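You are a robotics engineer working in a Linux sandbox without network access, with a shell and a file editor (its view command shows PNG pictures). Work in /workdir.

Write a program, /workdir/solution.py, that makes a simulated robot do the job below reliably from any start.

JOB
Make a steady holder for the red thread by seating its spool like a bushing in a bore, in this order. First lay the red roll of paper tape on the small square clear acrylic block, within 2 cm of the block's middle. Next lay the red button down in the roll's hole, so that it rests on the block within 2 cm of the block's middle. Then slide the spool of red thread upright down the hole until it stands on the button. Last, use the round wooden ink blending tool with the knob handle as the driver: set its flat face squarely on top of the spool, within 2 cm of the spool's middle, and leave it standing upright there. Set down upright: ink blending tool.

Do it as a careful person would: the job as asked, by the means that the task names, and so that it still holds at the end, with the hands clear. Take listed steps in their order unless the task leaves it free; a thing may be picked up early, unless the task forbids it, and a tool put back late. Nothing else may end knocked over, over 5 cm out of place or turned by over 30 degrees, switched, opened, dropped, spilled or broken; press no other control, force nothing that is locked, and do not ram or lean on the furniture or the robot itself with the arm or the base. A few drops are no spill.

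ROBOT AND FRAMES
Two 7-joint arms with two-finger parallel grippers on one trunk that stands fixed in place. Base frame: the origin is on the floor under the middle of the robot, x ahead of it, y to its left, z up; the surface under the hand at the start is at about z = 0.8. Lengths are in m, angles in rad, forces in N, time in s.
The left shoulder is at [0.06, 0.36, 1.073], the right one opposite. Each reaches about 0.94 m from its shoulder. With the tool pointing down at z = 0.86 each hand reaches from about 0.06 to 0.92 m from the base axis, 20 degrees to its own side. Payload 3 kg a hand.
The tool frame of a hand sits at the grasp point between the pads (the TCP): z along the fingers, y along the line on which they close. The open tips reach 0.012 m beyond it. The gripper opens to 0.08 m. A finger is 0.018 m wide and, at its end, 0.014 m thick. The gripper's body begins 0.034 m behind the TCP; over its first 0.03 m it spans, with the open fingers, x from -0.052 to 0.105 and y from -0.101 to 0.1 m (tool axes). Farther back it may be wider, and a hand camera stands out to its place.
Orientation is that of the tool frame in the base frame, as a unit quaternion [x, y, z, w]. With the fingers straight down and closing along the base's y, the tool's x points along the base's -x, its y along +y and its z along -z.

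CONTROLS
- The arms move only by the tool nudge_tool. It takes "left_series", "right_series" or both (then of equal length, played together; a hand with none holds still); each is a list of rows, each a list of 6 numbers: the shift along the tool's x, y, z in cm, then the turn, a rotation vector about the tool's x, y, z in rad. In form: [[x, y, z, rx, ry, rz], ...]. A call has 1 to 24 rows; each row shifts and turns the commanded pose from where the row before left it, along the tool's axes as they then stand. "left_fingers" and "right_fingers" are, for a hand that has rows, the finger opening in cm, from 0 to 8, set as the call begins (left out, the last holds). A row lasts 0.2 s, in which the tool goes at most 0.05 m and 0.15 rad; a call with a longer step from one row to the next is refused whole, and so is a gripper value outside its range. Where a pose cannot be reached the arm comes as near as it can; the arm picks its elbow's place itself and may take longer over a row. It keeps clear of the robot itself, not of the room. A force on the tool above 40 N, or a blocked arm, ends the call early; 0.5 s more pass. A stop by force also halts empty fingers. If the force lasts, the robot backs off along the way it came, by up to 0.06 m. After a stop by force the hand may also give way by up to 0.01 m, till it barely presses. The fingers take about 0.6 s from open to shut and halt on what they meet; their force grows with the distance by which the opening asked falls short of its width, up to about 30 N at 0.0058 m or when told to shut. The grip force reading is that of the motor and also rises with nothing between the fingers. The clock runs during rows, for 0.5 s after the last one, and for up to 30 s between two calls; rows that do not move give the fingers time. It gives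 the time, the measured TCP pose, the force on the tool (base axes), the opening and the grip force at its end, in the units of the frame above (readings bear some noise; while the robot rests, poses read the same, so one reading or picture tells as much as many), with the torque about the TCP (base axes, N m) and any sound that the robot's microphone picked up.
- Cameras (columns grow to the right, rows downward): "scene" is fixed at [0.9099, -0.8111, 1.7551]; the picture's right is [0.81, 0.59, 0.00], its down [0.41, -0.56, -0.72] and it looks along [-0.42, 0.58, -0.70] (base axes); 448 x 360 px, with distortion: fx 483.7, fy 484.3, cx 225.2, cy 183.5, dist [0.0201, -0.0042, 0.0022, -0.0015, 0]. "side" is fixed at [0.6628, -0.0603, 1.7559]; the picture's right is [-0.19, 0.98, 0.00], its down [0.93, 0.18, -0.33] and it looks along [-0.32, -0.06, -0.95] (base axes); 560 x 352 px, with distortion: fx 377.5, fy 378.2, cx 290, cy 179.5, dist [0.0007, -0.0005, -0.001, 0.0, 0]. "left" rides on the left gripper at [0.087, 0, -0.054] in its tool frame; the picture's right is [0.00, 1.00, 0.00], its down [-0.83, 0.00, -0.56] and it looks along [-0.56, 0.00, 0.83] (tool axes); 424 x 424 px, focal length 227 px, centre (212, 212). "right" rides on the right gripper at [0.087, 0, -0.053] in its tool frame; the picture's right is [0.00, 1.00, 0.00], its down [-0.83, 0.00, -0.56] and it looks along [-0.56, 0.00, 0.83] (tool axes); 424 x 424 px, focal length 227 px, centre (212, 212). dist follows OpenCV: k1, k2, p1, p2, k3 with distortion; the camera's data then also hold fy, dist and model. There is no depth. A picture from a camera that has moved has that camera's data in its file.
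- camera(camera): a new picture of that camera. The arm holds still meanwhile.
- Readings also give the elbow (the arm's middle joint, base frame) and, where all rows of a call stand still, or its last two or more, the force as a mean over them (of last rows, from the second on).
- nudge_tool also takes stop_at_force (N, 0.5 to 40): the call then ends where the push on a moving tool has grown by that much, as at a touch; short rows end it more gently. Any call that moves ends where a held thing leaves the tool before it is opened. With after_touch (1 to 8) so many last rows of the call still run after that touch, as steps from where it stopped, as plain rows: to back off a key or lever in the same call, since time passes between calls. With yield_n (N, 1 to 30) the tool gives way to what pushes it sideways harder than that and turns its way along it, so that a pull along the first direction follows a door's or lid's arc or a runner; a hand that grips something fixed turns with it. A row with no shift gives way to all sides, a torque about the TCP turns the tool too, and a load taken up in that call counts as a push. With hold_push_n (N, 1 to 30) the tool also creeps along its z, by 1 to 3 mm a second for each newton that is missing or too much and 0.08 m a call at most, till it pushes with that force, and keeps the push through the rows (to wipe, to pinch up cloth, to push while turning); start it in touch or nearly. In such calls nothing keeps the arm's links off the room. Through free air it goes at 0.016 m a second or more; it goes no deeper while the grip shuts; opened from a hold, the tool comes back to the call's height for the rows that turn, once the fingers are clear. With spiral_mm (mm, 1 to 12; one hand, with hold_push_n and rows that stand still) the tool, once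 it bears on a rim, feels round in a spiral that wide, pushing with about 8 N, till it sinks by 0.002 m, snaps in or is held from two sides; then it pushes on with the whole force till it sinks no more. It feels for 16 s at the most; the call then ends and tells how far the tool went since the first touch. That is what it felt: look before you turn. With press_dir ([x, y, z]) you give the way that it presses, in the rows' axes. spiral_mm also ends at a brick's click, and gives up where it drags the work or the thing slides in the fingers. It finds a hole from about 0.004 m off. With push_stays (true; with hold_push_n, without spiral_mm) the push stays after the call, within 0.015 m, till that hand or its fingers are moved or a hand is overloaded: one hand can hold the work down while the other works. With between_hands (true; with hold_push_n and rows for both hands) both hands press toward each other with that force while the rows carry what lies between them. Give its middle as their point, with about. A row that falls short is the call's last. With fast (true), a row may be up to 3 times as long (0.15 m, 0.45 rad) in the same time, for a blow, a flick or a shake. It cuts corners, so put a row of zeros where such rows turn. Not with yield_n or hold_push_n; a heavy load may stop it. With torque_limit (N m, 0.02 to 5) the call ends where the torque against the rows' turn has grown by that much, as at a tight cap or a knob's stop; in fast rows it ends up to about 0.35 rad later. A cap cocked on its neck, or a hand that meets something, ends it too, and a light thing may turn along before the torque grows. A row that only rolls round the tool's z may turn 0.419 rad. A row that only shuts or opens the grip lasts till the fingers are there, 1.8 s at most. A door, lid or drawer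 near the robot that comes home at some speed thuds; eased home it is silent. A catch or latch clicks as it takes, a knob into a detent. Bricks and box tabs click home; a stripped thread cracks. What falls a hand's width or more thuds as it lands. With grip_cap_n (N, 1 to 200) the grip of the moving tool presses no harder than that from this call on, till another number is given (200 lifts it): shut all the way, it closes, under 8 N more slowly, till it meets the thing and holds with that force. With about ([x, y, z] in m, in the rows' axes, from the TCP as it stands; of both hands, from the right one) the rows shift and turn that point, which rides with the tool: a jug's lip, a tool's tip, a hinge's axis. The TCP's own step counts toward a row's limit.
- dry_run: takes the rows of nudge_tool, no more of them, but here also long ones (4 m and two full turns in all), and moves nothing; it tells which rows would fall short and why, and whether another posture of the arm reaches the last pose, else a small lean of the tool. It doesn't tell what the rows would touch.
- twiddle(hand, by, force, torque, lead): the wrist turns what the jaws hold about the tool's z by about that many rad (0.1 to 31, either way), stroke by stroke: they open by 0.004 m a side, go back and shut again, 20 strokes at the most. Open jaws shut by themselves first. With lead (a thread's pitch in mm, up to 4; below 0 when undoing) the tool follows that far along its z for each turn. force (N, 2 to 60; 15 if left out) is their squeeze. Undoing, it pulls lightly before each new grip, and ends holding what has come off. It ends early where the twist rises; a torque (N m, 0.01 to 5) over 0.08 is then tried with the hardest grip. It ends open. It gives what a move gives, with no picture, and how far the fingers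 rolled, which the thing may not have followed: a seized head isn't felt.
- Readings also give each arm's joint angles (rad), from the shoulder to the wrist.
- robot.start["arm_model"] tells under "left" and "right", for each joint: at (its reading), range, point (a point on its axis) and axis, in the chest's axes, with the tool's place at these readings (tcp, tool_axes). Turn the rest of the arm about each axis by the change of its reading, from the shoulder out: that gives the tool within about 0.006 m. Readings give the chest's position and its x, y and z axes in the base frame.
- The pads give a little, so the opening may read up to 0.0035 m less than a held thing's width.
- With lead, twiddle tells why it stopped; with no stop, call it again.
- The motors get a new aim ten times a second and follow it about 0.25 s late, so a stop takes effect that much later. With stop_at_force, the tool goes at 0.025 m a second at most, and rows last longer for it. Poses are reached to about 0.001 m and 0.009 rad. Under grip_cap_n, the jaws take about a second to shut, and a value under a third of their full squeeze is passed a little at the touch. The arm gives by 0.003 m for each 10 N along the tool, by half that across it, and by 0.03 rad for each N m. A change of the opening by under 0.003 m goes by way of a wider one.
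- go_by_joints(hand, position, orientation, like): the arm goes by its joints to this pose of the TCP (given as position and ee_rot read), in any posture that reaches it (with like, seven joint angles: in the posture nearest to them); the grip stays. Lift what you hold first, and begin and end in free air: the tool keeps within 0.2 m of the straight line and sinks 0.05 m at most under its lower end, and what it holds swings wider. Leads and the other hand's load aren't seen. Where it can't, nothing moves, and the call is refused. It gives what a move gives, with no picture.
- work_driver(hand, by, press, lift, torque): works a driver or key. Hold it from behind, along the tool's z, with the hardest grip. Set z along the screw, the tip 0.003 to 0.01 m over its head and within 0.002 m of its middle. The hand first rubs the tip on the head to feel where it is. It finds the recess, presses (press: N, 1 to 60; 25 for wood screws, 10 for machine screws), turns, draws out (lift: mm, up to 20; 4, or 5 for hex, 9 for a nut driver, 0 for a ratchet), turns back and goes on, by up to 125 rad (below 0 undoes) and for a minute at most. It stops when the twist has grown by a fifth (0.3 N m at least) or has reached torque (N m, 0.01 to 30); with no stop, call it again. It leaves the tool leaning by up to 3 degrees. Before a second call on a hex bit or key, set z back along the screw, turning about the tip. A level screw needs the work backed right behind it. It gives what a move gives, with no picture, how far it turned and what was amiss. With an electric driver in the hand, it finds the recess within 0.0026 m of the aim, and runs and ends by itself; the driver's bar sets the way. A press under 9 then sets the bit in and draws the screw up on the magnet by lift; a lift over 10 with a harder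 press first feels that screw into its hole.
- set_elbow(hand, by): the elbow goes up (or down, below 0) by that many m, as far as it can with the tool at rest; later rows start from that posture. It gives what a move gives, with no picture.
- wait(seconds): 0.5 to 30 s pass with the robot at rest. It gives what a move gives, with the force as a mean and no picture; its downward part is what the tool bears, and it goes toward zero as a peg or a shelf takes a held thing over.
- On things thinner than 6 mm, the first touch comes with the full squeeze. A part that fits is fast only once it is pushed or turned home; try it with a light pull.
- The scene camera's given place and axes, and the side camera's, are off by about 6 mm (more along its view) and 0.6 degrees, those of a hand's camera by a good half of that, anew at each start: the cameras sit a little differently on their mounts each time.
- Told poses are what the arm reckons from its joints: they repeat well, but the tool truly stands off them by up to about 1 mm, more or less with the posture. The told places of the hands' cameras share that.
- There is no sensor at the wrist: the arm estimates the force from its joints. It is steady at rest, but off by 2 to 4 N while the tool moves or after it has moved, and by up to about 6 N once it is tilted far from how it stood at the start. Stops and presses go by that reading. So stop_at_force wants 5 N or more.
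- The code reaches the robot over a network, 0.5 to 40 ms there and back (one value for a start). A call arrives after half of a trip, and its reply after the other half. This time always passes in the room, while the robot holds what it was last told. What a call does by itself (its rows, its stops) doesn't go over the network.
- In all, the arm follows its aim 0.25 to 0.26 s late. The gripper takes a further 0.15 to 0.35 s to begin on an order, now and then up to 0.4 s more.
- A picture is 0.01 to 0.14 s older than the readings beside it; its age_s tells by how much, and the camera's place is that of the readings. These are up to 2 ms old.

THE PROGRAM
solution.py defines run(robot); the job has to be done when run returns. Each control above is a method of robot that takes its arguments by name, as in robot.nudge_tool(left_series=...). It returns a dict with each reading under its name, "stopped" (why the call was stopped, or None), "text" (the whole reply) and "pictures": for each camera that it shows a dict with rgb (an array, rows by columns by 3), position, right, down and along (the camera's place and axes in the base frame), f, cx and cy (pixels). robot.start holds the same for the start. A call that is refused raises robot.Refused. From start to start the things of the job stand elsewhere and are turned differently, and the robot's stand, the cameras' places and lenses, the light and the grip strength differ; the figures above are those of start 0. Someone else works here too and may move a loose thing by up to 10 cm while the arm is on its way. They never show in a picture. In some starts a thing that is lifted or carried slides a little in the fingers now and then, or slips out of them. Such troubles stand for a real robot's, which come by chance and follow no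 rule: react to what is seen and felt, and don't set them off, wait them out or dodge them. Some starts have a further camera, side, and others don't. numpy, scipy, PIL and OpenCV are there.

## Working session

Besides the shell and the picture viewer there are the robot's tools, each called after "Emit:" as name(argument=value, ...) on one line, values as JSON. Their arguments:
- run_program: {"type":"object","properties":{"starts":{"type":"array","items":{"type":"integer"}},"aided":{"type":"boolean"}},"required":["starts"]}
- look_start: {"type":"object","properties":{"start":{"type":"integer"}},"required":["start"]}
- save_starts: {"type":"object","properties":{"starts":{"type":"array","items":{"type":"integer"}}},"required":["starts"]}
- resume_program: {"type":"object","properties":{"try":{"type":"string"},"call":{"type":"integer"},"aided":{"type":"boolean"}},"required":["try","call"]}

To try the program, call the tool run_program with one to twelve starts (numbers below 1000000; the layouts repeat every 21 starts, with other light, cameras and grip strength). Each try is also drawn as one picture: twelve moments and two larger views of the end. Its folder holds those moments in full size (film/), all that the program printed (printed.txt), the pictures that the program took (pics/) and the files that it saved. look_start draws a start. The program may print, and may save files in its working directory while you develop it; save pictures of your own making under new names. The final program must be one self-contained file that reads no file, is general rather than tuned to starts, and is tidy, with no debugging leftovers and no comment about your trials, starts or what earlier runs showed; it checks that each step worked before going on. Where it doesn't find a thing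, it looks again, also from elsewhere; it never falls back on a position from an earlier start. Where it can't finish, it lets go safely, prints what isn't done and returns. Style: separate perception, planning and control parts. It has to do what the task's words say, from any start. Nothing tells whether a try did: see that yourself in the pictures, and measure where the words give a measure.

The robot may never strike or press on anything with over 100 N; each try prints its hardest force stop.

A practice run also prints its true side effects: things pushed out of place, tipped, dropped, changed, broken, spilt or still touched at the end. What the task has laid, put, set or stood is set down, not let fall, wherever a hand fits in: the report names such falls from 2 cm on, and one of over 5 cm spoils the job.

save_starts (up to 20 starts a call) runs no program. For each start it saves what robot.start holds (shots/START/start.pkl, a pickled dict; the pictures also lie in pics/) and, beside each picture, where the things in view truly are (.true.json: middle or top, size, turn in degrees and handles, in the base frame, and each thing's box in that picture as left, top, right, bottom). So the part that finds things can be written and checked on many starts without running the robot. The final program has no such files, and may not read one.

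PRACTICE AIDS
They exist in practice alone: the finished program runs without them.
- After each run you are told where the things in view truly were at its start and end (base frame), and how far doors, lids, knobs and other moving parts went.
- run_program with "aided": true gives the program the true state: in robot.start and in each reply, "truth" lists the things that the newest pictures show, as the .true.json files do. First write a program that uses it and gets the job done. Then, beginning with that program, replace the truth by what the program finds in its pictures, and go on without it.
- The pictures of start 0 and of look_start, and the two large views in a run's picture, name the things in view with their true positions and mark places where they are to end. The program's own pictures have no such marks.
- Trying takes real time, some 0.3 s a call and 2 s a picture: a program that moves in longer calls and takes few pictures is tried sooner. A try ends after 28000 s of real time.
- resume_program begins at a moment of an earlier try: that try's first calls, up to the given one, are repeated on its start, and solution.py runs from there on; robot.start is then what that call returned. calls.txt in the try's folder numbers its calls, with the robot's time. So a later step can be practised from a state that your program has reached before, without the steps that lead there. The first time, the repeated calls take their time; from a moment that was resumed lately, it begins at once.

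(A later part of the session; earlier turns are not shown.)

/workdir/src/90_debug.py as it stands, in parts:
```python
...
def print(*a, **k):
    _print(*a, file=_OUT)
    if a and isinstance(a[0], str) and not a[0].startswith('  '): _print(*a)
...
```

```bash
cd /workdir; cat src/50_bench.py src/60_job.py
```

```text
# =====================================================================================
# Looking and handling
# =====================================================================================

SHAPES = (ROLL, BUTTON, SPOOL, TOOL)
SURVEY_ROUNDS = 3   # different ways of looking over the table
MOST_SURVEYS = 10
HEADROOM = 10 * MM  # between the empty hand and the tallest thing


class Bench:
    """The two arms and what is known of the things on the table."""

    def __init__(self, robot):
        self.arms = {side: Arm(robot, side) for side in ("left", "right")}
        self.reaches = {side: arm.reach for side, arm in self.arms.items()}
        self.busy = None    # the side of the arm that is over the table while the other is parked
        self.things = {}    # shape: body, as last seen
        self.traces = {}    # shape: the point near which a thing went missing
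        self.homes = {}     # shape: where a thing last stood on the table
        self.leads = {shape: [] for shape in SHAPES}  # further places where a thing may be
        self.fallen = set()  # shapes that may no longer stand as they did
        self.block = None   # the middle of the block's top face
        self.block_leads = []
        self.surveys = 0

    def others(self, shape):
        return [body for body in self.things.values() if body.shape is not shape]

    def spots_for(self, shape):
        taken = [body.middle for body in self.others(shape)] + ([] if self.block is None else [self.block])
        return free_spots(self.homes.get(shape), taken)

    # ----- moving -----

    def safe_height(self, arm):
        """The height of the TCP at which the empty hand passes over everything."""
        tallest = max([TABLE_Z + TOOL.height] + [body.top[2] for body in self.things.values()])
        hang = max(tip_depth(0.6), arm.aim.position[2] - hand_points(arm.aim, 0.0)[:, 2].min())
        return tallest + hang + HEADROOM

    def go(self, arm, pose, opening=None):
        if arm.load is None:
            arm.travel(pose, self.safe_height(arm), opening)
        else:
            arm.move(*carry_route(arm.reach, arm.aim, pose, arm.load, self.others(arm.load.shape)))

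    def use(self, side):
        """An arm, with the other one out of its way."""
        if self.busy != side:
            for other in self.arms.values():
                if other.side != side:
                    self.go(other, parking_pose(other.side))
            self.busy = side
        return self.arms[side]

    def park(self):
        for arm in self.arms.values():
            self.go(arm, parking_pose(arm.side))

    def look_from(self, arm, pose):
        self.go(arm, pose, WIDE_OPEN)
        return arm.look()

    def look_past_load(self, arm, pose):
        """A view from a pose, in which the load's place in the fingers is measured anew."""
        view = self.look_from(arm, pose)
        load = fit_load(view, self.others(arm.load.shape))
        if load.score < 0.7 * load.shape.least_score:
            raise Trouble(f"the {load.shape.name} does not sit in the fingers as it should")
        arm.take(load)
        return replace(view, carried=[load])

    def arm_to_see(self, point, exactly=False):
        """The arm that best shows a point from several sides."""
        def merit(side):
            reach = self.reaches[side]
            count = len(survey_vantages(reach, point, reach.bearing(point), 0.0))
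            return count > 1 and (self.arms[side].camera.calibrated or not exactly), side == self.busy, count
        return self.use(max(self.arms, key=merit))

    def views_round(self, point):
        """Views of the table round a point, from different sides."""
        arm = self.arm_to_see(point)
        poses = survey_vantages(arm.reach, point, arm.reach.bearing(point), self.safe_height(arm), 0.14)
        return [self.look_from(arm, pose) for pose in poses]

    # ----- finding -----

    def survey(self, round_, shapes, block=False):
        """Look over the whole table with both hands and note where the things seem to be."""
        self.surveys += 1
        if self.surveys > MOST_SURVEYS:
            return
        views = []
        arms = sorted(self.arms.values(), key=lambda arm: arm.side != self.busy)
        self.busy = None
        for stations in zip(*(survey_stations(arm.side, round_) for arm in arms)):
            for arm, station in zip(arms, stations):
                self.go(arm, station, 0.0)
            views += [arm.look() for arm in arms]
        for shape in shapes:
            self.leads[shape] = self.leads_in(views, shape)[:3]
            self.follow_lead(shape)
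        if block:
            self.block_leads = rank_blocks(views)[:4]

    def leads_in(self, views, shape):
        """Likely places of a thing, except where another thing was seen more surely."""
        return [lead for lead in rank(views, shape, shape in self.fallen)
                if not any(gap(lead.middle, other.middle) < 15 * MM and other.score > lead.score for other in self.others(shape))]

    def follow_lead(self, shape):
        if self.leads[shape]:
            self.things[shape] = self.leads[shape].pop(0)

    def lose(self, body, fallen=False):
        """Note that a thing is not where it was thought to be."""
        self.things.pop(body.shape, None)
        self.traces[body.shape] = at_height(body.middle, TABLE_Z)
        if fallen:
            self.fallen.add(body.shape)

    def whereabouts(self, shape):
        """The likeliest place of a thing. One that is missing is sought near by, then everywhere."""
        if shape not in self.things and shape in self.traces:
            leads = self.leads_in(self.views_round(self.traces.pop(shape)), shape)
            self.leads[shape][:0] = [lead for lead in leads[:2] if lead.score > shape.least_score - 0.05]
        if shape not in self.things:
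            self.follow_lead(shape)
        for round_ in range(SURVEY_ROUNDS):
            if shape not in self.things:
                self.survey(round_, [shape])
        if shape not in self.things:
            raise Trouble(f"the {shape.name} is nowhere to be seen")
        return self.things[shape]

    def find_block(self):
        """Find the block and confirm it from close by."""
        if self.block is not None:
            self.block_leads.insert(0, Block(self.block, 1.0))
        for round_ in range(SURVEY_ROUNDS):
            if not self.block_leads:
                self.survey(round_, [], block=True)
            while self.block_leads:
                lead = self.block_leads.pop(0).middle
                sightings = [block for view in self.views_round(lead) for block in search_blocks(view, lead, 0.12)[:1]]
                best = max(sightings, key=lambda block: block.score, default=None)
                agreeing = [block.middle for block in sightings if gap(block.middle, best.middle) < 15 * MM]
                if len(agreeing) > 1 and best.score > 0.75:
                    self.block = np.mean(agreeing, axis=0) + UP * (BLOCK_HEIGHT / 2 + 2 * MM)
                    return self.block
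        raise Trouble("the small acrylic block is nowhere to be seen")

    def calibrate(self, arm):
        """Find how an arm's camera sits on its mount by viewing one thing from all round."""
        tours = [(body, calibration_tour(arm.reach, body, self.safe_height(arm)))
                 for body in self.things.values() if body.shape is not TOOL and not body.lying]
        body, tour = max(tours, key=lambda option: len(option[1]) - (option[0].shape is BUTTON), default=(None, []))
        if len(tour) < 4:
            raise Trouble(f"the {arm.side} camera has nothing to be calibrated on")
        views, others = [], self.others(body.shape)
        for pose in tour:
            views.append(self.look_from(arm, pose))
            seen = recognise(views[-1], body, others)
            if seen is None:
                return self.lose(body)
            if gap(seen.foot, body.foot) > 20 * MM:
                return self.note(seen)
        arm.camera.calibrated = all(arm.camera.calibrate([(view, fit(view, body, 14, others)) for view in views])
                                    for _ in range(2))
        if not arm.camera.calibrated:
            self.note(seen)

    def note(self, body):
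        self.things[body.shape] = body

    def measure(self, arm, guess, heading=None):
        """A thing's exact place from two sides, and the views; None if it is not near the guess."""
        others = self.others(guess.shape)
        heading = arm.aim.heading if heading is None else heading
        summit = at_height(guess.middle, max(guess.top[2], guess.middle[2]))
        views = []
        for pose in survey_vantages(arm.reach, summit, heading, self.safe_height(arm)):
            views.append(self.look_from(arm, pose))
            for earlier in views[:-1]:
                body = triangulate([earlier, views[-1]], guess, others)
                if body is not None:
                    self.note(body)
                    return body, [earlier, views[-1]]
        return None, views

    # ----- handling -----

    def plan(self, body, foot):
        """The next transfer on a thing's way to a place, and the body as it is then taken."""
        others = self.others(body.shape)
        if body.lying:
            return plan_righting(self.reaches, body, self.spots_for(body.shape), others)
        return (plan_transfer(self.reaches, body, foot, others, self.busy)
                or plan_relay(self.reaches, body, foot, self.spots_for(body.shape), others)), body

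    def fetch(self, shape, foot):
        """Pick a thing up to bring its foot to a place; gives the arm and the pose for that place."""
        refuted = []
        for _ in range(12):
            guess = self.whereabouts(shape)
            plan = self.plan(guess, foot)[0]
            if plan is None:
                self.things.pop(shape)
                continue
            arm = self.use(plan.side)
            if not arm.camera.calibrated:
                self.calibrate(arm)
                continue
            body, views = self.measure(arm, guess, plan.pick.heading)
            if body is None:
                self.lose(guess)
                if any(gap(guess.middle, point) < 20 * MM for point in refuted):
                    self.traces.pop(shape)
                refuted.append(guess.middle)
                continue
            if body.ground < TABLE_Z + 1.5 * MM:
                body = body.moved(UP * (TABLE_Z - body.ground))
            plan, body = self.plan(body, foot)
            if plan is None or plan.side != arm.side:
                continue
            pick = plan.pick
            if not body.lying:
                pick = best_grip(arm.reach, body, pick.lean, self.others(shape), clutter_round(views[0], body))[1]
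                if abs(body.foot[2] - TABLE_Z) < 6 * MM:
                    self.homes[shape] = body.foot
            if self.grasp(arm, body, pick):
                if plan.foot is foot:
                    return arm, plan.place
                self.release(arm, self.set_down(arm, plan.place, plan.foot))
        raise Trouble(f"the {shape.name} could not be picked up")

    def grasp(self, arm, body, pose):
        """Close the fingers round a measured thing; False if that fails."""
        shape = body.shape
        summit = body.ground + (2 * shape.radius if body.lying else shape.height)
        self.go(arm, pose.at_least(summit + tip_depth(pose.lean) + 10 * MM), shape.grip_width + FINGER_ROOM)
        arm.settle(pose.position, within=0.6 * MM)
        still = fit(arm.look(), body, 4, self.others(shape))
        if gap(still.foot, body.foot) > 3 * MM or still.score < 0.6 * shape.least_score:
            return False
        if self.reach_down(arm, pose, shape is BUTTON) and arm.set_opening(0.0) and abs(arm.opening - shape.grip_width) < 3 * MM:
            closing = arm.axes[:, 1]
            arm.take(body.moved(closing * ((arm.tcp - body.point(shape.grip_height)) @ closing)))
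            self.things.pop(shape)
            return True
        self.let_go(arm, shape)
        return False

    def reach_down(self, arm, pose, to_ground):
        """Bring the open fingers down to a grip pose; False if they land on something before.

        For a flat thing the fingertips feel for the ground and then just clear it.
        """
        height = pose.position[2]
        if not arm.lower(arm.tcp[2] - height - 4 * MM, step=4 * MM):
            arm.settle(pose.position, within=0.6 * MM)
            if arm.lower(arm.tcp[2] - height + (7 * MM if to_ground else 0.0), step=1 * MM) and to_ground:
                arm.play([arm.aim.moved(0.6 * MM * UP)] * (1 + DWELL_ROWS))
        return -3.5 * MM < arm.tcp[2] - height < 2 * MM

    def let_go(self, arm, shape):
        """Open the fingers and draw the hand straight up."""
        arm.load = None
        arm.set_opening(shape.grip_width + FINGER_ROOM)
        arm.move(arm.aim.at_least(self.safe_height(arm)))

    def bring(self, arm, place, foot):
        """Move the load's foot exactly to a point, with the hand turned as in place."""
        self.go(arm, replace(place, position=foot - place.axes @ arm.load.foot))
        arm.settle(foot, arm.load.foot)

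    def set_down(self, arm, place, foot):
        """Lower the load over a point till it touches; gives the body as it then stands."""
        self.bring(arm, place, foot + 10 * MM * UP)
        if not arm.lower(30 * MM, step=1.5 * MM):
            raise Trouble(f"nothing was under the {arm.load.shape.name}")
        return Body(arm.load.shape, at_height(arm.carried[0].foot, foot[2]), score=1.0)

    def release(self, arm, body):
        self.note(body)
        self.let_go(arm, body.shape)

    def set_aside(self, shape):
        spot = self.spots_for(shape)[0]
        arm, place = self.fetch(shape, spot)
        self.release(arm, self.set_down(arm, place, spot))

    def put_back(self):
        """Set whatever is held down on a free spot."""
        for arm in self.arms.values():
            for body in arm.carried:
                arm.adopt_pose()
                for spot in self.spots_for(body.shape):
                    place = best_grip(arm.reach, Body(body.shape, spot), arm.aim.lean, self.others(body.shape),
                                      near=arm.aim.heading)[1]
                    if place is not None:
                        self.release(arm, self.set_down(arm, place, spot))
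                        break


# =====================================================================================
# The job
# =====================================================================================

MOST_TROUBLES = 6
MOST_CORRECTIONS = 5
PUSH_FORCE = 15.0
ON_PLACE = 12 * MM  # how far a thing may be off the middle of what it stands on


@dataclass(frozen=True)
class Step:
    """act brings a thing to its place; check raises Misplaced unless it is there."""
    shape: Shape
    words: str
    act: callable
    check: callable


class Job:
    """The four steps, and what to do when one of them goes wrong."""

    def __init__(self, robot):
        self.bench = Bench(robot)
        self.steps = (Step(ROLL, "lay the tape roll on the block", self.lay_roll, self.check_roll),
                      Step(BUTTON, "lay the red button in the roll's hole", self.lay_button, self.check_button),
                      Step(SPOOL, "slide the spool into the roll's hole", self.seat_spool, self.check_spool),
                      Step(TOOL, "stand the blending tool on the spool", self.stand_tool, self.check_tool))
        self.acted = 0    # how many steps have been carried out
        self.checked = 0  # how many of them have been seen to hold
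        self.spool_gap = None  # between the spool's foot and the button

    # ----- shared by the steps -----

    def views_of(self, arm, place, point):
        """Views of the point to which a load is to go, taken one by one as they are needed."""
        for pose in aiming_vantages(arm.reach, point, place, arm.load, self.bench.others(arm.load.shape)):
            yield self.bench.look_past_load(arm, pose)

    def fetch_for(self, shape, support_shape):
        """Bring a thing beside its support and see that again; gives the arm, its pose there and the support."""
        bench = self.bench
        arm, place = bench.fetch(shape, bench.things[support_shape].top)
        for view in self.views_of(arm, place, bench.things[support_shape].top):
            support = fit(view, bench.things[support_shape], 10, bench.others(support_shape))
            if support.score >= support_shape.least_score:
                bench.note(support)
                return arm, place, support
        raise Misplaced(support_shape, "is no longer in its place")

    def set_onto(self, arm, place, support, within):
        """Set the load on a support, and anew while a picture shows it aslant or off the middle."""
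        bench = self.bench
        for _ in range(MOST_CORRECTIONS):
            bench.set_down(arm, squared(place, arm.load), support.top)
            if arm.carried[0].foot[2] < support.top[2] - 6 * MM:
                break
            support, load = fit_landed(arm.look(), support, arm.carried[0], bench.others(support.shape))
            arm.take(load)
            if gap(load.foot, support.foot) < within and load.slant < UPRIGHT:
                break

    def inspect(self, shape, foot):
        """Measure a thing that should stand on a point; gives it and the views."""
        bench = self.bench
        guess = bench.things.get(shape, Body(shape, foot))
        body, views = bench.measure(bench.arm_to_see(foot, exactly=True), guess)
        if body is None:
            bench.lose(guess, fallen=True)
            raise Misplaced(shape, "does not stand where it was set")
        if gap(body.foot, foot) > ON_PLACE or body.slant > 2 * UPRIGHT:
            raise Misplaced(shape, "is off its place")
        return body, views

    # ----- the steps -----

    def lay_roll(self):
        bench = self.bench
        block = bench.find_block()
        if BUTTON in bench.things and gap(bench.things[BUTTON].foot, block) < BLOCK_SIDE:
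            bench.set_aside(BUTTON)
        arm, place = bench.fetch(ROLL, block)
        sightings = (found for view in self.views_of(arm, place, block) for found in search_blocks(view, block, 15 * MM))
        if not any(found.score > 0.6 for found in sightings):
            raise Trouble("the block is no longer in its place")
        bench.release(arm, bench.set_down(arm, place, block))

    def check_roll(self):
        roll = self.inspect(ROLL, self.bench.block)[0]
        if abs(roll.foot[2] - self.bench.block[2]) > 6 * MM:
            raise Misplaced(ROLL, "does not have the block under it")

    def lay_button(self):
        """The fingers do not fit into the hole, so the button is let go with their tips at its rim."""
        arm, place, roll = self.fetch_for(BUTTON, ROLL)
        self.bench.bring(arm, place, roll.top + UP * (tip_depth(place.lean) + 1.5 * MM + (place.axes @ arm.load.foot)[2]))
        self.bench.let_go(arm, BUTTON)

    def check_button(self):
        bench = self.bench
        roll = bench.things[ROLL]
        arm = bench.arm_to_see(roll.top, exactly=True)
        view = bench.look_from(arm, overhead_vantage(arm.reach, roll.top, arm.aim.heading, bench.safe_height(arm)))
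        button = Body(BUTTON, roll.foot, score=1.0)
        if not button_in_hole(view, fit(view, roll, others=[button])):
            bench.lose(button, fallen=True)
            raise Misplaced(BUTTON, "does not lie flat in the roll's hole")
        bench.note(button)

    def seat_spool(self):
        """The flange is as wide as the hole: it is centred first, then pushed, but not forced."""
        arm, place, roll = self.fetch_for(SPOOL, ROLL)
        self.set_onto(arm, place, roll, within=0.45 * MM)
        arm.push(ROLL.height, PUSH_FORCE)
        self.bench.release(arm, arm.carried[0])

    def check_spool(self):
        bench = self.bench
        spool, views = self.inspect(SPOOL, bench.things[ROLL].top)
        roll, spool = fit_stack(views, bench.things[ROLL], spool)
        bench.note(roll)
        bench.note(spool)
        if gap(spool.foot, roll.foot) > 1.2 * MM or spool.slant > UPRIGHT:
            raise Misplaced(SPOOL, "does not stand upright in the middle of the roll's hole")
        self.spool_gap = spool.foot[2] - roll.foot[2] - BUTTON.height

    def stand_tool(self):
        arm, place, spool = self.fetch_for(TOOL, SPOOL)
        self.set_onto(arm, place, spool, within=2 * MM)
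        self.bench.release(arm, arm.carried[0])

    def check_tool(self):
        top = self.bench.things[SPOOL].top
        if abs(self.inspect(TOOL, top)[0].foot[2] - top[2]) > 5 * MM:
            raise Misplaced(TOOL, "does not have the spool under it")

    # ----- running them -----

    def go_on(self):
        while self.checked < len(self.steps):
            step = self.steps[self.checked]
            if self.acted == self.checked:
                step.act()
                self.acted += 1
            step.check()
            self.checked += 1

    def take_stock(self, trouble):
        """A step whose check has failed is done again; one that is only in doubt is checked again."""
        if isinstance(trouble, Slipped):
            self.bench.lose(trouble.body, fallen=True)
        if isinstance(trouble, Misplaced):
            index = [step.shape for step in self.steps].index(trouble.shape)
            if index == self.checked:
                self.acted = index
            self.checked = index

    def work(self):
        for _ in range(MOST_TROUBLES):
            try:
                self.bench.put_back()
                if not self.bench.surveys:
                    self.bench.survey(0, (ROLL, SPOOL, TOOL, BUTTON), block=True)
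                return self.go_on()
            except Trouble as trouble:
                print("Trouble:", trouble)
                self.take_stock(trouble)

    def withdraw(self):
        """Set down whatever is still held and take both hands clear."""
        for action in (self.bench.put_back, self.bench.park):
            try:
                action()
            except Trouble as trouble:
                print("Trouble:", trouble)

    def report(self):
        missing = [step.words for step in self.steps[self.checked:]]
        if self.checked > 2 and self.spool_gap > 3 * MM:
            missing.insert(0, f"the spool does not stand on the button: its flange stuck {self.spool_gap / MM:.0f} mm "
                              f"above it under a push of {PUSH_FORCE:.0f} N")
        for words in missing:
            print("Not done:", words)
        if not missing:
            print("The thread holder is built.")


def run(robot):
    job = Job(robot)
    job.work()
    job.withdraw()
    job.report()
```

```bash
cd /workdir; cat src/90_debug.py; cat dev/build.sh dev/brief.sh dev/lib.py dev/ed.py; ls runs | tail -8
```

```text
# ---- debug shim ----
import pickle, traceback, functools, time as _time
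_LOG = []
_OUT = open('debug.txt', 'w', buffering=1); _print = print
def print(*a, **k):
    _print(*a, file=_OUT)
    if a and isinstance(a[0], str) and not a[0].startswith('  '): _print(*a)
_SHORT = {'red paper tape roll': 'roll', 'small acrylic block': 'block', 'thread spool': 'spool', 'ink blending tool': 'tool', 'button': 'btn'}
_STACK = []
class _Spy:
    def __init__(s, robot):
        s._r = robot; s.start = robot.start; s.Refused = robot.Refused; s.last = robot.start; s.n = 0; s.seen = {}
    def _truth(s, r):
        for t in r.get('truth') or []:
            if t['name'] in _SHORT:
                k = _SHORT[t['name']]; c = np.array(t['centre'])
                if k == 'btn':
                    old = s.seen.setdefault('btns', [])
                    if not any(np.linalg.norm(c - o) < 0.0015 for o in old): old.append(c); print('      TRUE btn', c, t['tilt'])
                elif k not in s.seen or np.linalg.norm(s.seen[k][0] - c) > 0.0005 or s.seen[k][1] != t['tilt']:
                    s.seen[k] = (c, t['tilt']); print('      TRUE', k, c, t['tilt'])
    def nudge_tool(s, **kw):
        s.n += 1
        r = s.last = s._r.nudge_tool(**kw); side = 'left' if 'left_series' in kw else 'right'
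        print(f"    {s.n} {'/'.join(_STACK[-2:])} {side[0]} rows {len(kw[side+'_series'])} t {r['time']} p {r[side+'_position']} F {r[side+'_contact_force']} w {r[side+'_width']}", (r['stopped'] or '')[:150], *[f'{k}={v}' for k, v in r.items() if 'sound' in k or 'heard' in k])
        return r
    def camera(s, camera):
        s.n += 1
        r = s._r.camera(camera=camera)
        _LOG.append((f"{s.n} {'/'.join(_STACK[-3:-1])}", camera, r['pictures'][camera], {k: v for k, v in s.last.items() if k not in ('pictures', 'truth')}, r.get('truth'), _CTX()))
        print(f'    {s.n} pic {len(_LOG)-1}'); s._truth(r)
        if _BENCH and camera in _BENCH[0].arms:
            arm = _BENCH[0].arms[camera]
            for b in arm.carried:
                for t in r.get('truth') or []:
                    d = np.array(t['centre']) - b.middle
                    if t['name'] in _SHORT and np.linalg.norm(d) < 0.03: print('  HAND', b.shape.name, 'true-believed (tool mm)', (d @ arm.axes * 1000).round(1), 'tilt', t['tilt'])
        return r
    def __getattr__(s, k):
        f = getattr(s._r, k)
        def g(**kw):
            s.n += 1; r = f(**kw); print('   ', s.n, k, r.get('stopped'))
            if 'left_position' in r: s.last = r
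            return r
        return g
def _fmt(v):
    if isinstance(v, Body): return f'{v.shape.name}{(v.foot*1000).round(1).tolist()}' + ('' if v.axis[2] > 0.99999 else f'ax{v.axis.round(3).tolist()}') + f's{v.score:.2f}'
    if isinstance(v, Block): return f'block{(v.middle*1000).round().tolist()}s{v.score:.2f}'
    if isinstance(v, Pose): return f'pose{(v.position*1000).round(1).tolist()}h{v.heading:.2f}l{v.lean:.2f}'
    if isinstance(v, Transfer): return f'{v.side} {_fmt(v.pick)} {_fmt(v.place)}'
    if isinstance(v, Arm): return v.side
    if isinstance(v, View): return 'view'
    if isinstance(v, (list, tuple)): return '[' + ', '.join(_fmt(x) for x in v[:5]) + ']'
    if isinstance(v, np.ndarray): return str((v*1000).round(1).tolist()) if v.size < 7 else 'arr'
    return str(v)
def _wrap(f, name, show=True):
    @functools.wraps(f)
    def g(*a, **k):
        _STACK.append(name)
        try:
            r = f(*a, **k)
        except Trouble as t:
            print('  !!', name, t); raise
        finally:
            _STACK.pop()
        if show and 'rank_blocks' not in _STACK: print('  >', name, _fmt(r), (a[0].error * 1000).round(1) if isinstance(a[0], Camera) else '')
        return r
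    return g
_BENCH = []
def _CTX():
    if not _BENCH: return None
    b = _BENCH[0]
    pack = lambda x: (x.shape.name, x.foot, x.axis, x.score)
    return dict(told={s: (a.camera.told_place, a.camera.told_axes) for s, a in b.arms.items()}, error={s: a.camera.error.copy() for s, a in b.arms.items()}, cal={s: a.camera.calibrated for s, a in b.arms.items()},
                things=[pack(x) for x in b.things.values()], carried={s: [pack(x) for x in a.carried] for s, a in b.arms.items()})
_init = Bench.__init__
def _binit(s, r): _init(s, r); _BENCH[:] = [s]
Bench.__init__ = _binit
for _n in ('rank', 'rank_blocks', 'triangulate', 'recognise', 'button_in_hole', 'plan_transfer', 'search_blocks', 'fit_load', 'fit_landed', 'plan_righting', 'fit_stack', 'plan_relay'):
    if _n in globals(): globals()[_n] = _wrap(globals()[_n], _n)
for _c, _quiet in ((Job, ('views_of',)), (Bench, ('others', 'safe_height', 'explained', 'note', 'follow_lead', 'go', 'use', 'look_from', 'spots_for', 'plan', 'arm_to_see', 'views_round', 'look_past_load'))):
    for _n, _f in list(vars(_c).items()):
        if callable(_f) and not _n.startswith('_') and _n not in _quiet: setattr(_c, _n, _wrap(_f, _n))
for _n in ('settle', 'lower', 'set_opening', 'look', 'push'): setattr(Arm, _n, _wrap(getattr(Arm, _n), _n, False))
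Camera.calibrate = _wrap(Camera.calibrate, 'camcal')
_run = run
def run(robot):
    t0 = _time.process_time()
    try:
        _run(_Spy(robot))
    except Exception:
        traceback.print_exc(); print(traceback.format_exc())
    print('cpu', round(_time.process_time() - t0))
    pickle.dump(_LOG, open('log.pkl', 'wb'))
#!/bin/bash
cd /workdir/src
if [ "$1" = final ]; then cat [0-8]*.py > ../solution.py; else cat [0-9]*.py $1 > ../solution.py; fi
python3 -m py_compile ../solution.py && wc -l ../solution.py
#!/bin/bash
# brief.sh run [from pattern] [n]
grep -v '^    [0-9]' /workdir/runs/$1/debug.txt | grep -v -E '> (whereabouts|fetch|measure|bring|let_go|release|search_blocks|camcal|calibrate|survey|inspect|leads_in|lose|recover|put_back|plan_transfer|rank_blocks)' | cut -c1-170 | awk -v p="${2:-.}" '$0~p{f=1} f' | head -${3:-60}
import glob,sys,types
src=''.join(open(f).read() for f in sorted(glob.glob('/workdir/src/[0-8]*.py')))
S=types.ModuleType('S'); sys.modules['S']=S; exec(compile(src,'solution','exec'),S.__dict__)
from data import *
from scipy.spatial.transform import Rotation as Rot
np.set_printoptions(precision=2,suppress=True,linewidth=200)
SH=dict(roll=S.ROLL,button=S.BUTTON,spool=S.SPOOL,tool=S.TOOL)
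def views(log):
    cams={}; out=[]
    for e in log:
        c=e[1]
        if c not in('left','right'): out.append(None); continue
        p=np.array(e[3][c+'_position']); R=Rot.from_quat(e[3][c+'_ee_rot']).as_matrix()
        if c not in cams: cams[c]=S.Camera(e[2],p,R)
        out.append(S.View(e[2]['rgb'],cams[c],p,R,e[3][c+'_width'],[]))
    return out,cams
def overlay(v,bodies,k=3,box=None):
    im=cv2.resize(v.rgb,None,fx=k,fy=k,interpolation=cv2.INTER_CUBIC)
    lab=np.zeros(im.shape[:2],np.uint8)
    for b in bodies:
        pal={}
        for pts,col in S.visible_bands(v,b):
            cv2.fillConvexPoly(lab,cv2.convexHull(np.round(((pts+.5)*k-.5)*16).astype(np.int32)),pal.setdefault(col,len(pal)+1),shift=4)
    e=(lab!=np.roll(lab,1,0))|(lab!=np.roll(lab,1,1)); yy,xx=np.mgrid[:e.shape[0],:e.shape[1]]
    im[e&((yy+xx)%6<3)]=(0,255,0)
    f=cv2.resize(v.free,None,fx=k,fy=k,interpolation=cv2.INTER_NEAREST); im[(f!=np.roll(f,1,0))|(f!=np.roll(f,1,1))]=(0,0,255)
    if box: im=im[box[1]*k:box[3]*k,box[0]*k:box[2]*k]
    return im
BYNAME={s.name:s for s in vars(S).values() if isinstance(s,S.Shape)}
def load(run):
    """(tag, view, things, truth) with the calibration of that moment"""
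    import copy
    log=pickle.load(open(glob.glob(f'/workdir/runs/{run}*/log.pkl')[0],'rb')); out=[]
    for e in log:
        c=e[1]; p=np.array(e[3][c+'_position']); R=Rot.from_quat(e[3][c+'_ee_rot']).as_matrix()
        cam=S.Camera(e[2],p,R); cam.error=e[5]['error'][c]; cam.calibrated=e[5]['cal'][c]
        if 'told' in e[5]: cam.told_place,cam.told_axes=e[5]['told'][c]
        mk=lambda x:S.Body(BYNAME[x[0]],x[1],x[2],x[3])
        v=S.View(e[2]['rgb'],cam,p,R,e[3][c+'_width'],[mk(x) for x in e[5]['carried'][c]])
        out.append((e[0],v,{x[0]:mk(x) for x in e[5]['things']},e[4]))
    return out
def true(truth,kind,near=None):
    c=[t for t in truth or [] if t['name']==NAMES[kind]]
    if near is not None: c.sort(key=lambda t:S.gap(t['centre'],near))
    return (np.array(c[0]['centre']),c[0]['tilt']) if c else (None,None)
def around(v,p,h=70,k=3,bodies=()):
    c=np.round(v.project(p)).astype(int).clip(h,424-h)
    return overlay(v,bodies,k,(c[0]-h,c[1]-h,c[0]+h,c[1]+h))
def sub(f,a,b):
    f='/workdir/src/'+f; s=open(f).read(); assert s.count(a)==1,(f,a,s.count(a)); open(f,'w').write(s.replace(a,b))
def between(f,a,b,new):
    f='/workdir/src/'+f; s=open(f).read(); i=s.index(a); j=s.index(b,i) if b else len(s); open(f,'w').write(s[:i]+new+s[j:])
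T,P,L,C,B,J,D='10_things.py','20_perception.py','30_planning.py','40_control.py','50_bench.py','60_job.py','90_debug.py'
033_start0
033_start7
034_start10
034_start11
034_start12
034_start13
034_start7
034_start9
```

```bash
cd /workdir; for r in 033_start0 034_start7 034_start9 034_start12 034_start13; do echo == $r; grep -E 'HAND|fit_load|fit_landed|!!|> grasp' runs/$r/debug.txt | grep -v -E 'grasp True' | cut -c1-150 | uniq | head -32; done
```

```text
== 033_start0
  HAND tape roll true-believed (tool mm) [-0.  -0.3 -0.2] tilt 0
  > fit_load tape roll[629.3, -106.7, 828.3]ax[-0.005, -0.001, 1.0]s0.83 
  HAND red button true-believed (tool mm) [-0.4  0.3 -0.6] tilt 0
  > fit_load red button[637.8, -4.7, 830.9]ax[-0.01, -0.002, 1.0]s0.93 
  HAND thread spool true-believed (tool mm) [ 0.5 -0.2 -0.2] tilt 0
  > fit_load thread spool[638.8, -4.1, 830.2]ax[-0.016, 0.017, 1.0]s0.98 
  HAND thread spool true-believed (tool mm) [ 0.7  0.2 27.5] tilt 0
  HAND thread spool true-believed (tool mm) [-0.   0.1 -0.5] tilt 2
  > fit_landed [tape roll[664.5, -58.4, 813.6]s0.95, thread spool[664.3, -58.0, 828.6]ax[0.003, -0.012, 1.0]s0.98] 
  HAND thread spool true-believed (tool mm) [-0.3  0.8 28.1] tilt 0
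  HAND thread spool true-believed (tool mm) [-0.8  0.6  0.1] tilt 1
  > fit_landed [tape roll[665.0, -58.4, 813.6]s0.95, thread spool[665.0, -58.2, 828.6]ax[-0.004, -0.005, 1.0]s0.98] 
  HAND blending tool true-believed (tool mm) [-0.1 -0.3  0.1] tilt 0
  > fit_load blending tool[639.4, -5.5, 829.6]ax[-0.012, 0.017, 1.0]s0.91 
  HAND blending tool true-believed (tool mm) [-1.4 -0.   0.9] tilt 1
  > fit_landed [thread spool[664.8, -57.7, 828.3]ax[0.017, -0.017, 1.0]s0.96, blending tool[665.1, -57.3, 870.9]ax[-0.006, 0.011, 1.0]s0.91] 
== 034_start7
  HAND tape roll true-believed (tool mm) [-0.5 -0.2  0.5] tilt 1
  > fit_load tape roll[808.3, 63.0, 831.2]ax[-0.008, 0.008, 1.0]s0.75 
  HAND red button true-believed (tool mm) [-0.5  0.4 -1.4] tilt 24
  > fit_load red button[813.5, 62.2, 833.6]ax[-0.382, 0.149, 0.912]s0.94 
  > grasp False 
  HAND thread spool true-believed (tool mm) [-0.5  0.2 -0.5] tilt 1
  > fit_load thread spool[808.0, 63.5, 827.5]ax[-0.002, 0.012, 1.0]s0.94 
  HAND thread spool true-believed (tool mm) [-10.8  -0.1  24.5] tilt 0
  HAND thread spool true-believed (tool mm) [ 1.7 -0.6 -1.7] tilt 1
  > fit_landed [tape roll[866.5, 43.3, 813.7]s0.95, thread spool[866.3, 43.7, 828.7]ax[0.007, -0.006, 1.0]s0.94] 
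  HAND thread spool true-believed (tool mm) [-10.9  -1.   25.1] tilt 0
  HAND thread spool true-believed (tool mm) [ 0.5 -1.  -0.4] tilt 0
  > fit_landed [tape roll[867.1, 43.0, 813.7]s0.95, thread spool[866.6, 43.0, 828.7]s0.94] 
  HAND thread spool true-believed (tool mm) [-11.6  -0.1  25.6] tilt 0
  HAND thread spool true-believed (tool mm) [-0.2 -0.1  0. ] tilt 0
  > fit_landed [tape roll[867.5, 42.8, 813.7]s0.95, thread spool[867.1, 42.8, 828.7]s0.94] 
  HAND blending tool true-believed (tool mm) [-0.   0.4 -0.1] tilt 1
  > fit_load blending tool[810.8, 61.9, 832.6]ax[-0.031, 0.051, 0.998]s0.86 
  HAND blending tool true-believed (tool mm) [-1.5 -0.7  2.8] tilt 2
  > fit_landed [thread spool[869.2, 42.2, 829.9]ax[-0.026, 0.024, 0.999]s0.72, blending tool[866.6, 44.1, 872.5]ax[-0.011, 0.008, 1.0]s0.86] 
  HAND blending tool true-believed (tool mm) [-0.2 -0.4  0.9] tilt 3
  > fit_landed [thread spool[867.7, 43.2, 829.9]ax[-0.026, 0.024, 0.999]s0.72, blending tool[868.4, 42.6, 872.5]ax[0.01, -0.001, 1.0]s0.86] 
== 034_start9
  !! lay_roll the tape roll slipped out of the fingers
  !! go_on the tape roll slipped out of the fingers
  !! lay_roll the tape roll slipped out of the fingers
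  !! go_on the tape roll slipped out of the fingers
  HAND tape roll true-believed (tool mm) [-0.3 -0.5 -0.6] tilt 0
  > fit_load tape roll[575.5, -156.6, 828.9]ax[-0.004, 0.004, 1.0]s0.80 
  HAND red button true-believed (tool mm) [-0.7  0.3 -0.4] tilt 0
  > fit_load red button[590.3, -56.5, 830.1]ax[-0.005, 0.001, 1.0]s0.88 
  !! fetch_for the thread spool slipped out of the fingers
  !! seat_spool the thread spool slipped out of the fingers
  !! go_on the thread spool slipped out of the fingers
  HAND thread spool true-believed (tool mm) [ 0.3 -0.4 -1.3] tilt 1
  > fit_load thread spool[590.4, -55.9, 827.5]ax[-0.039, 0.033, 0.999]s0.98 
  HAND thread spool true-believed (tool mm) [ 0.8 -1.1 26.2] tilt 0
  HAND thread spool true-believed (tool mm) [ 1.9 -0.7 -2.9] tilt 2
  > fit_landed [tape roll[614.6, -111.4, 813.3]s0.95, thread spool[614.9, -112.1, 828.3]ax[0.005, -0.022, 1.0]s0.98] 
  HAND thread spool true-believed (tool mm) [-0.  -1.8 27.2] tilt 0
  HAND thread spool true-believed (tool mm) [ 1.3 -0.3 -1.8] tilt 1
  > fit_landed [tape roll[614.5, -111.3, 813.3]s0.95, thread spool[614.3, -112.2, 828.3]s0.98] 
  HAND thread spool true-believed (tool mm) [ 0.9 -1.2 26.9] tilt 1
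  HAND thread spool true-believed (tool mm) [ 0.4 -0.6 -1.1] tilt 1
  > fit_landed [tape roll[614.9, -111.6, 813.3]s0.95, thread spool[614.5, -111.3, 828.3]ax[0.002, -0.007, 1.0]s0.98] 
  !! fetch_for the blending tool slipped out of the fingers
  !! stand_tool the blending tool slipped out of the fingers
  !! go_on the blending tool slipped out of the fingers
  HAND blending tool true-believed (tool mm) [-0.9  0.6  0.3] tilt 0
  > fit_load blending tool[590.8, -55.9, 831.8]ax[-0.02, 0.023, 1.0]s0.92 
  HAND blending tool true-believed (tool mm) [ 0.  -0.2  0.1] tilt 2
  > fit_landed [thread spool[614.8, -111.6, 828.1]ax[0.024, -0.008, 1.0]s0.93, blending tool[615.5, -110.6, 870.7]ax[-0.001, 0.012, 1.0]s0.92] 
== 034_start12
  HAND tape roll true-believed (tool mm) [-0.6 -0.4 -0.4] tilt 0
  > fit_load tape roll[576.4, -106.0, 830.1]s0.80 
  HAND red button true-believed (tool mm) [0.5 0.2 0.3] tilt 0
  > fit_load red button[576.8, -104.8, 829.8]ax[-0.002, -0.005, 1.0]s0.95 
  HAND thread spool true-believed (tool mm) [-0.  -0.1  3.7] tilt 0
  > fit_load thread spool[577.6, -104.5, 826.6]ax[-0.005, 0.012, 1.0]s0.97 
  HAND thread spool true-believed (tool mm) [-0.4 -0.9 29.8] tilt 0
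  HAND thread spool true-believed (tool mm) [-1.2 -0.4  0.8] tilt 0
  > fit_landed [tape roll[613.8, -57.2, 813.3]s0.91, thread spool[613.4, -59.3, 828.3]ax[-0.022, -0.016, 1.0]s0.97] 
  HAND thread spool true-believed (tool mm) [ 1.4  0.2 27.4] tilt 0
  HAND thread spool true-believed (tool mm) [ 0.7 -0.1 -0.6] tilt 2
  > fit_landed [tape roll[613.9, -57.2, 813.3]s0.91, thread spool[613.6, -57.6, 828.3]ax[0.007, 0.0, 1.0]s0.97] 
  HAND thread spool true-believed (tool mm) [ 1.6  0.1 27.3] tilt 0
  HAND thread spool true-believed (tool mm) [ 1.  -0.1 -0.7] tilt 1
  > fit_landed [tape roll[614.1, -57.1, 813.3]s0.91, thread spool[613.6, -57.6, 828.3]s0.97] 
  HAND thread spool true-believed (tool mm) [ 0.5  0.2 28. ] tilt 0
  HAND thread spool true-believed (tool mm) [ 0.7 -0.7  0. ] tilt 1
  > fit_landed [tape roll[614.0, -57.6, 813.3]s0.91, thread spool[613.9, -58.1, 828.3]ax[-0.0, -0.006, 1.0]s0.97] 
  HAND thread spool true-believed (tool mm) [ 0.5  0.3 27.4] tilt 0
  HAND thread spool true-believed (tool mm) [ 0.6 -0.4 -0.6] tilt 1
  > fit_landed [tape roll[614.3, -57.1, 813.3]s0.91, thread spool[614.0, -57.6, 828.3]s0.97] 
  HAND blending tool true-believed (tool mm) [-0.3 -0.4  0.1] tilt 1
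  > fit_load blending tool[578.3, -104.8, 830.0]ax[0.017, 0.025, 1.0]s0.92 
  HAND blending tool true-believed (tool mm) [-2.4 -0.7  1.2] tilt 1
  > fit_landed [thread spool[614.6, -57.6, 829.1]ax[0.01, 0.022, 1.0]s0.89, blending tool[613.8, -57.5, 871.7]ax[-0.004, -0.009, 1.0]s0.92] 
== 034_start13
  > grasp False 
  !! lay_roll the tape roll slipped out of the fingers
  !! go_on the tape roll slipped out of the fingers
  !! lay_roll the tape roll slipped out of the fingers
  !! go_on the tape roll slipped out of the fingers
  HAND tape roll true-believed (tool mm) [-0.7  0.3  0.1] tilt 6
  > fit_load tape roll[687.8, -5.1, 830.6]ax[-0.007, -0.0, 1.0]s0.68 
  HAND tape roll true-believed (tool mm) [ 0.8 -0.4  0.9] tilt 6
  > fit_load tape roll[687.2, -5.1, 865.4]ax[-0.007, -0.0, 1.0]s0.59 
  !! fetch_for the red button slipped out of the fingers
  !! lay_button the red button slipped out of the fingers
  !! go_on the red button slipped out of the fingers
  HAND red button true-believed (tool mm) [ 0.4 -0.4 -0.2] tilt 180
  > fit_load red button[687.6, -3.7, 829.3]s0.97 
  !! fetch_for the thread spool slipped out of the fingers
  !! seat_spool the thread spool slipped out of the fingers
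  !! go_on the thread spool slipped out of the fingers
  HAND thread spool true-believed (tool mm) [1.4 0.3 3.9] tilt 0
  > fit_load thread spool[681.6, -106.9, 826.4]ax[0.015, 0.029, 0.999]s0.97 
  HAND thread spool true-believed (tool mm) [-1.8  0.6 28.5] tilt 0
  HAND thread spool true-believed (tool mm) [-0.9  0.4  0.5] tilt 2
  > fit_landed [tape roll[715.5, -58.4, 813.8]s0.94, thread spool[715.1, -59.0, 828.8]ax[-0.001, -0.009, 1.0]s0.97] 
  HAND thread spool true-believed (tool mm) [-2.4 -0.3 28.8] tilt 0
  HAND thread spool true-believed (tool mm) [-1.2  0.3 -0.2] tilt 1
  > fit_landed [tape roll[716.0, -58.6, 813.8]s0.94, thread spool[716.0, -59.1, 828.8]ax[0.001, -0.007, 1.0]s0.97] 
  HAND thread spool true-believed (tool mm) [-0.8  0.3 27.8] tilt 0
  HAND thread spool true-believed (tool mm) [-0.2  0.2 -1.2] tilt 1
  > fit_landed [tape roll[716.1, -58.9, 813.8]s0.94, thread spool[716.1, -59.4, 828.8]s0.97] 
  HAND thread spool true-believed (tool mm) [-1.4  0.6 28.4] tilt 0
  HAND thread spool true-believed (tool mm) [ 0.  -0.1 -0.6] tilt 1
  > fit_landed [tape roll[716.2, -59.1, 813.8]s0.94, thread spool[715.9, -59.1, 828.8]ax[-0.001, -0.006, 1.0]s0.97] 
  !! check_spool the thread spool does not stand upright in the middle of the roll's hole
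```

```bash
cd /workdir; python3 - <<'E'
import glob,re
for f in sorted(glob.glob('runs/*/debug.txt')):
    L=open(f).read().split('\n'); fresh=False
    for l in L:
        if '> grasp True' in l: fresh=True
        m=re.match(r'\s+HAND (.*) true-believed \(tool mm\) \[(.*)\] tilt (\d+)',l)
        if m and fresh:
            v=[float(x) for x in m.group(2).split()]
            if v[2]>20: continue
            fresh=False
            if max(map(abs,v))>1.2 or int(m.group(3))>1: print(f.split('/')[1],m.group(1),v,m.group(3))
E
grep -c HAND runs/*/debug.txt | grep -v ':0' | tr '\n' ' '
```

```text
027_start0 thread spool [0.7, 2.4, -1.6] 6
027_start0 thread spool [1.1, 0.1, 1.5] 9
027_start0 blending tool [0.1, 0.8, 1.6] 0
027_start0 blending tool [-0.1, -0.1, 1.5] 1
027_start0 blending tool [-0.7, -0.3, 1.3] 0
027_start2 thread spool [-0.7, -0.2, -1.8] 0
027_start2 thread spool [0.0, 0.6, -1.8] 1
027_start2 thread spool [-0.3, -0.2, -1.9] 1
027_start2 thread spool [-0.9, -0.1, -1.8] 0
027_start2 thread spool [-0.2, 0.3, -2.0] 1
027_start2 thread spool [-1.3, 0.3, 1.0] 1
027_start2 thread spool [-0.5, 0.1, -1.9] 1
027_start2 thread spool [0.0, 0.7, -1.3] 1
027_start3 tape roll [-0.4, -0.3, -0.4] 5
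027_start3 thread spool [-0.7, 0.3, 1.5] 0
027_start3 thread spool [-0.1, 0.1, 1.5] 0
027_start3 thread spool [-0.6, -0.1, 2.4] 0
027_start3 thread spool [-0.4, 0.2, -1.9] 0
027_start7 red button [0.4, 0.1, -0.9] 24
027_start7 thread spool [0.4, 0.2, -1.5] 0
030_start1 thread spool [0.4, 0.4, -1.4] 0
030_start4 thread spool [-0.6, 0.0, -2.5] 1
030_start6 thread spool [-1.3, 0.1, 2.7] 0
030_start6 thread spool [-0.5, 1.1, -1.9] 13
030_start6 thread spool [-0.7, -0.2, -0.0] 179
030_start6 thread spool [0.1, -0.7, -0.6] 179
030_start8 thread spool [-1.1, -0.5, -1.4] 1
033_start7 red button [0.5, -0.5, -0.9] 2
033_start7 thread spool [0.1, -4.6, -1.0] 13
034_start11 thread spool [-0.3, 0.4, -0.2] 12
034_start12 thread spool [-0.0, -0.1, 3.7] 0
034_start13 tape roll [-0.7, 0.3, 0.1] 6
034_start13 red button [0.4, -0.4, -0.2] 180
034_start13 thread spool [1.4, 0.3, 3.9] 0
034_start13 thread spool [0.8, -0.3, -0.3] 3
034_start7 red button [-0.5, 0.4, -1.4] 24
034_start9 thread spool [0.3, -0.4, -1.3] 1
runs/027_start0/debug.txt:29 runs/027_start2/debug.txt:12 runs/027_start3/debug.txt:26 runs/027_start7/debug.txt:3 runs/030_start1/debug.txt:4 runs/030_start4/debug.txt:4 runs/030_start5/debug.txt:5 runs/030_start6/debug.txt:11 runs/030_start7/debug.txt:1 runs/030_start8/debug.txt:4 runs/032_start0/debug.txt:1 runs/032_start6/debug.txt:1 runs/032_start7/debug.txt:1 runs/032_start9/debug.txt:1 runs/033_start0/debug.txt:9 runs/033_start7/debug.txt:20 runs/034_start10/debug.txt:18 runs/034_start11/debug.txt:42 runs/034_start12/debug.txt:15 runs/034_start13/debug.txt:16 runs/034_start7/debug.txt:12 runs/034_start9/debug.txt:11 
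```

```bash
cd /workdir; dev/brief.sh 034_start10 'button_in_hole' 45; echo; dev/brief.sh 034_start11 'button_in_hole' 40
```

```text
  > button_in_hole True 
  > check_button None 
  > triangulate thread spool[412.9, 166.9, 800.2]s0.99 
  > reach_down True 
  > grasp True 
      TRUE spool [ 0.58  -0.06   0.851] 0
  HAND thread spool true-believed (tool mm) [-0.4  0.1  0.3] tilt 0
  > fit_load thread spool[580.9, -59.1, 832.2]ax[-0.009, 0.0, 1.0]s0.97 
  > set_down thread spool[614.6, -9.8, 828.6]s1.00 
      TRUE roll [ 0.614 -0.009  0.822] 1
      TRUE block [ 0.612 -0.008  0.809] 1
      TRUE spool [ 0.614 -0.01   0.851] 0
  HAND thread spool true-believed (tool mm) [-0.4 -0.4  1.5] tilt 0
  > fit_landed [tape roll[614.4, -9.2, 813.6]s0.89, thread spool[613.9, -11.2, 828.6]ax[-0.025, -0.031, 0.999]s0.97] 
  > set_down thread spool[614.3, -10.0, 828.6]s1.00 
      TRUE roll [ 0.614 -0.009  0.822] 0
      TRUE block [ 0.613 -0.008  0.809] 0
      TRUE spool [ 0.615 -0.009  0.851] 3
  HAND thread spool true-believed (tool mm) [ 1.9 -0.6 28.1] tilt 0
  HAND thread spool true-believed (tool mm) [ 1.1  0.1 -0.9] tilt 3
  > fit_landed [tape roll[614.2, -9.3, 813.6]s0.89, thread spool[614.2, -10.1, 828.6]s0.97] 
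  > set_down thread spool[614.1, -9.9, 828.6]s1.00 
      TRUE spool [ 0.615 -0.008  0.851] 3
  HAND thread spool true-believed (tool mm) [ 2.  -0.5 27.8] tilt 0
  HAND thread spool true-believed (tool mm) [ 1.9 -0.3 -1.3] tilt 3
  > fit_landed [tape roll[614.4, -9.2, 813.6]s0.89, thread spool[614.1, -9.8, 828.6]ax[0.005, 0.003, 1.0]s0.97] 
  > set_down thread spool[614.4, -9.3, 828.6]s1.00 
      TRUE roll [ 0.615 -0.009  0.822] 0
  HAND thread spool true-believed (tool mm) [ 2.   0.4 27.9] tilt 0
  HAND thread spool true-believed (tool mm) [ 1.4 -0.3 -1.1] tilt 3
  > fit_landed [tape roll[614.8, -8.7, 813.6]s0.89, thread spool[614.4, -9.4, 828.6]s0.97] 
  > set_down thread spool[614.4, -9.5, 828.6]s1.00 
      TRUE roll [ 0.615 -0.008  0.822] 0
      TRUE spool [ 0.615 -0.008  0.85 ] 3
  HAND thread spool true-believed (tool mm) [ 2.9 -0.2 27.4] tilt 0
  HAND thread spool true-believed (tool mm) [ 1.5 -0.4 -0.6] tilt 3
  > fit_landed [tape roll[615.0, -8.2, 813.6]s0.89, thread spool[614.5, -9.3, 828.6]ax[0.006, 0.005, 1.0]s0.97] 
  > set_onto None 
  > seat_spool None 
      TRUE roll [ 0.616 -0.008  0.822] 0
      TRUE spool [ 0.616 -0.008  0.85 ] 2
  > triangulate thread spool[615.0, -8.8, 828.4]ax[0.025, 0.039, 0.999]s0.99 
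  > fit_stack [tape roll[615.6, -7.7, 812.5]s0.89, thread spool[614.7, -8.7, 828.4]ax[0.033, 0.039, 0.999]s0.99] 
  !! check_spool the thread spool does not stand upright in the middle of the roll's hole
  !! go_on the thread spool does not stand upright in the middle of the roll's hole

  > button_in_hole True 
  > check_button None 
  > triangulate thread spool[470.2, 342.0, 800.5]s0.99 
  > reach_down True 
  > grasp True 
      TRUE spool [ 0.634 -0.063  0.851] 1
  HAND thread spool true-believed (tool mm) [-0.3  0.3 -0.1] tilt 1
  > fit_load thread spool[635.1, -61.3, 832.5]ax[-0.012, 0.025, 1.0]s0.96 
  > set_down thread spool[664.6, -12.2, 828.3]s1.00 
      TRUE roll [ 0.665 -0.012  0.822] 1
      TRUE block [ 0.662 -0.008  0.809] 1
      TRUE spool [ 0.664 -0.014  0.851] 1
  HAND thread spool true-believed (tool mm) [-1.8  0.6  2.6] tilt 1
  > fit_landed [tape roll[664.7, -11.9, 813.3]s0.92, thread spool[663.4, -14.1, 828.4]ax[-0.035, -0.048, 0.998]s0.96] 
  > set_down thread spool[665.9, -11.8, 828.3]s1.00 
      TRUE roll [ 0.665 -0.012  0.822] 0
      TRUE block [ 0.662 -0.008  0.809] 0
      TRUE spool [ 0.667 -0.011  0.851] 2
  HAND thread spool true-believed (tool mm) [ 0.4 -0.  27.8] tilt 0
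  HAND thread spool true-believed (tool mm) [ 1.2  0.5 -1.2] tilt 2
  > fit_landed [tape roll[665.1, -11.6, 813.3]s0.92, thread spool[665.6, -12.0, 828.3]s0.96] 
  > set_down thread spool[665.3, -11.4, 828.3]s1.00 
      TRUE spool [ 0.667 -0.01   0.851] 2
  HAND thread spool true-believed (tool mm) [ 0.4  0.7 27.7] tilt 0
  HAND thread spool true-believed (tool mm) [ 2.   0.7 -1.4] tilt 2
  > fit_landed [tape roll[664.7, -11.8, 813.3]s0.92, thread spool[665.1, -11.4, 828.3]s0.96] 
  > set_down thread spool[665.5, -12.0, 828.3]s1.00 
      TRUE block [ 0.663 -0.008  0.809] 0
  HAND thread spool true-believed (tool mm) [ 0.7  0.1 27.5] tilt 0
  HAND thread spool true-believed (tool mm) [ 2.3  0.2 -1.6] tilt 2
  > fit_landed [tape roll[665.1, -12.2, 813.3]s0.92, thread spool[665.5, -11.9, 828.3]ax[0.003, 0.004, 1.0]s0.96] 
  > set_down thread spool[665.3, -12.8, 828.3]s1.00 
      TRUE spool [ 0.667 -0.011  0.851] 2
  HAND thread spool true-believed (tool mm) [ 1.5 -0.2 27.5] tilt 0
  HAND thread spool true-believed (tool mm) [ 2.3  0.4 -1.6] tilt 2
  > fit_landed [tape roll[665.2, -11.9, 813.3]s0.92, thread spool[665.5, -12.7, 828.3]s0.96] 
  > set_onto None 
  > seat_spool None 
      TRUE roll [ 0.666 -0.012  0.822] 0
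      TRUE spool [ 0.662 -0.012  0.85 ] 14
```

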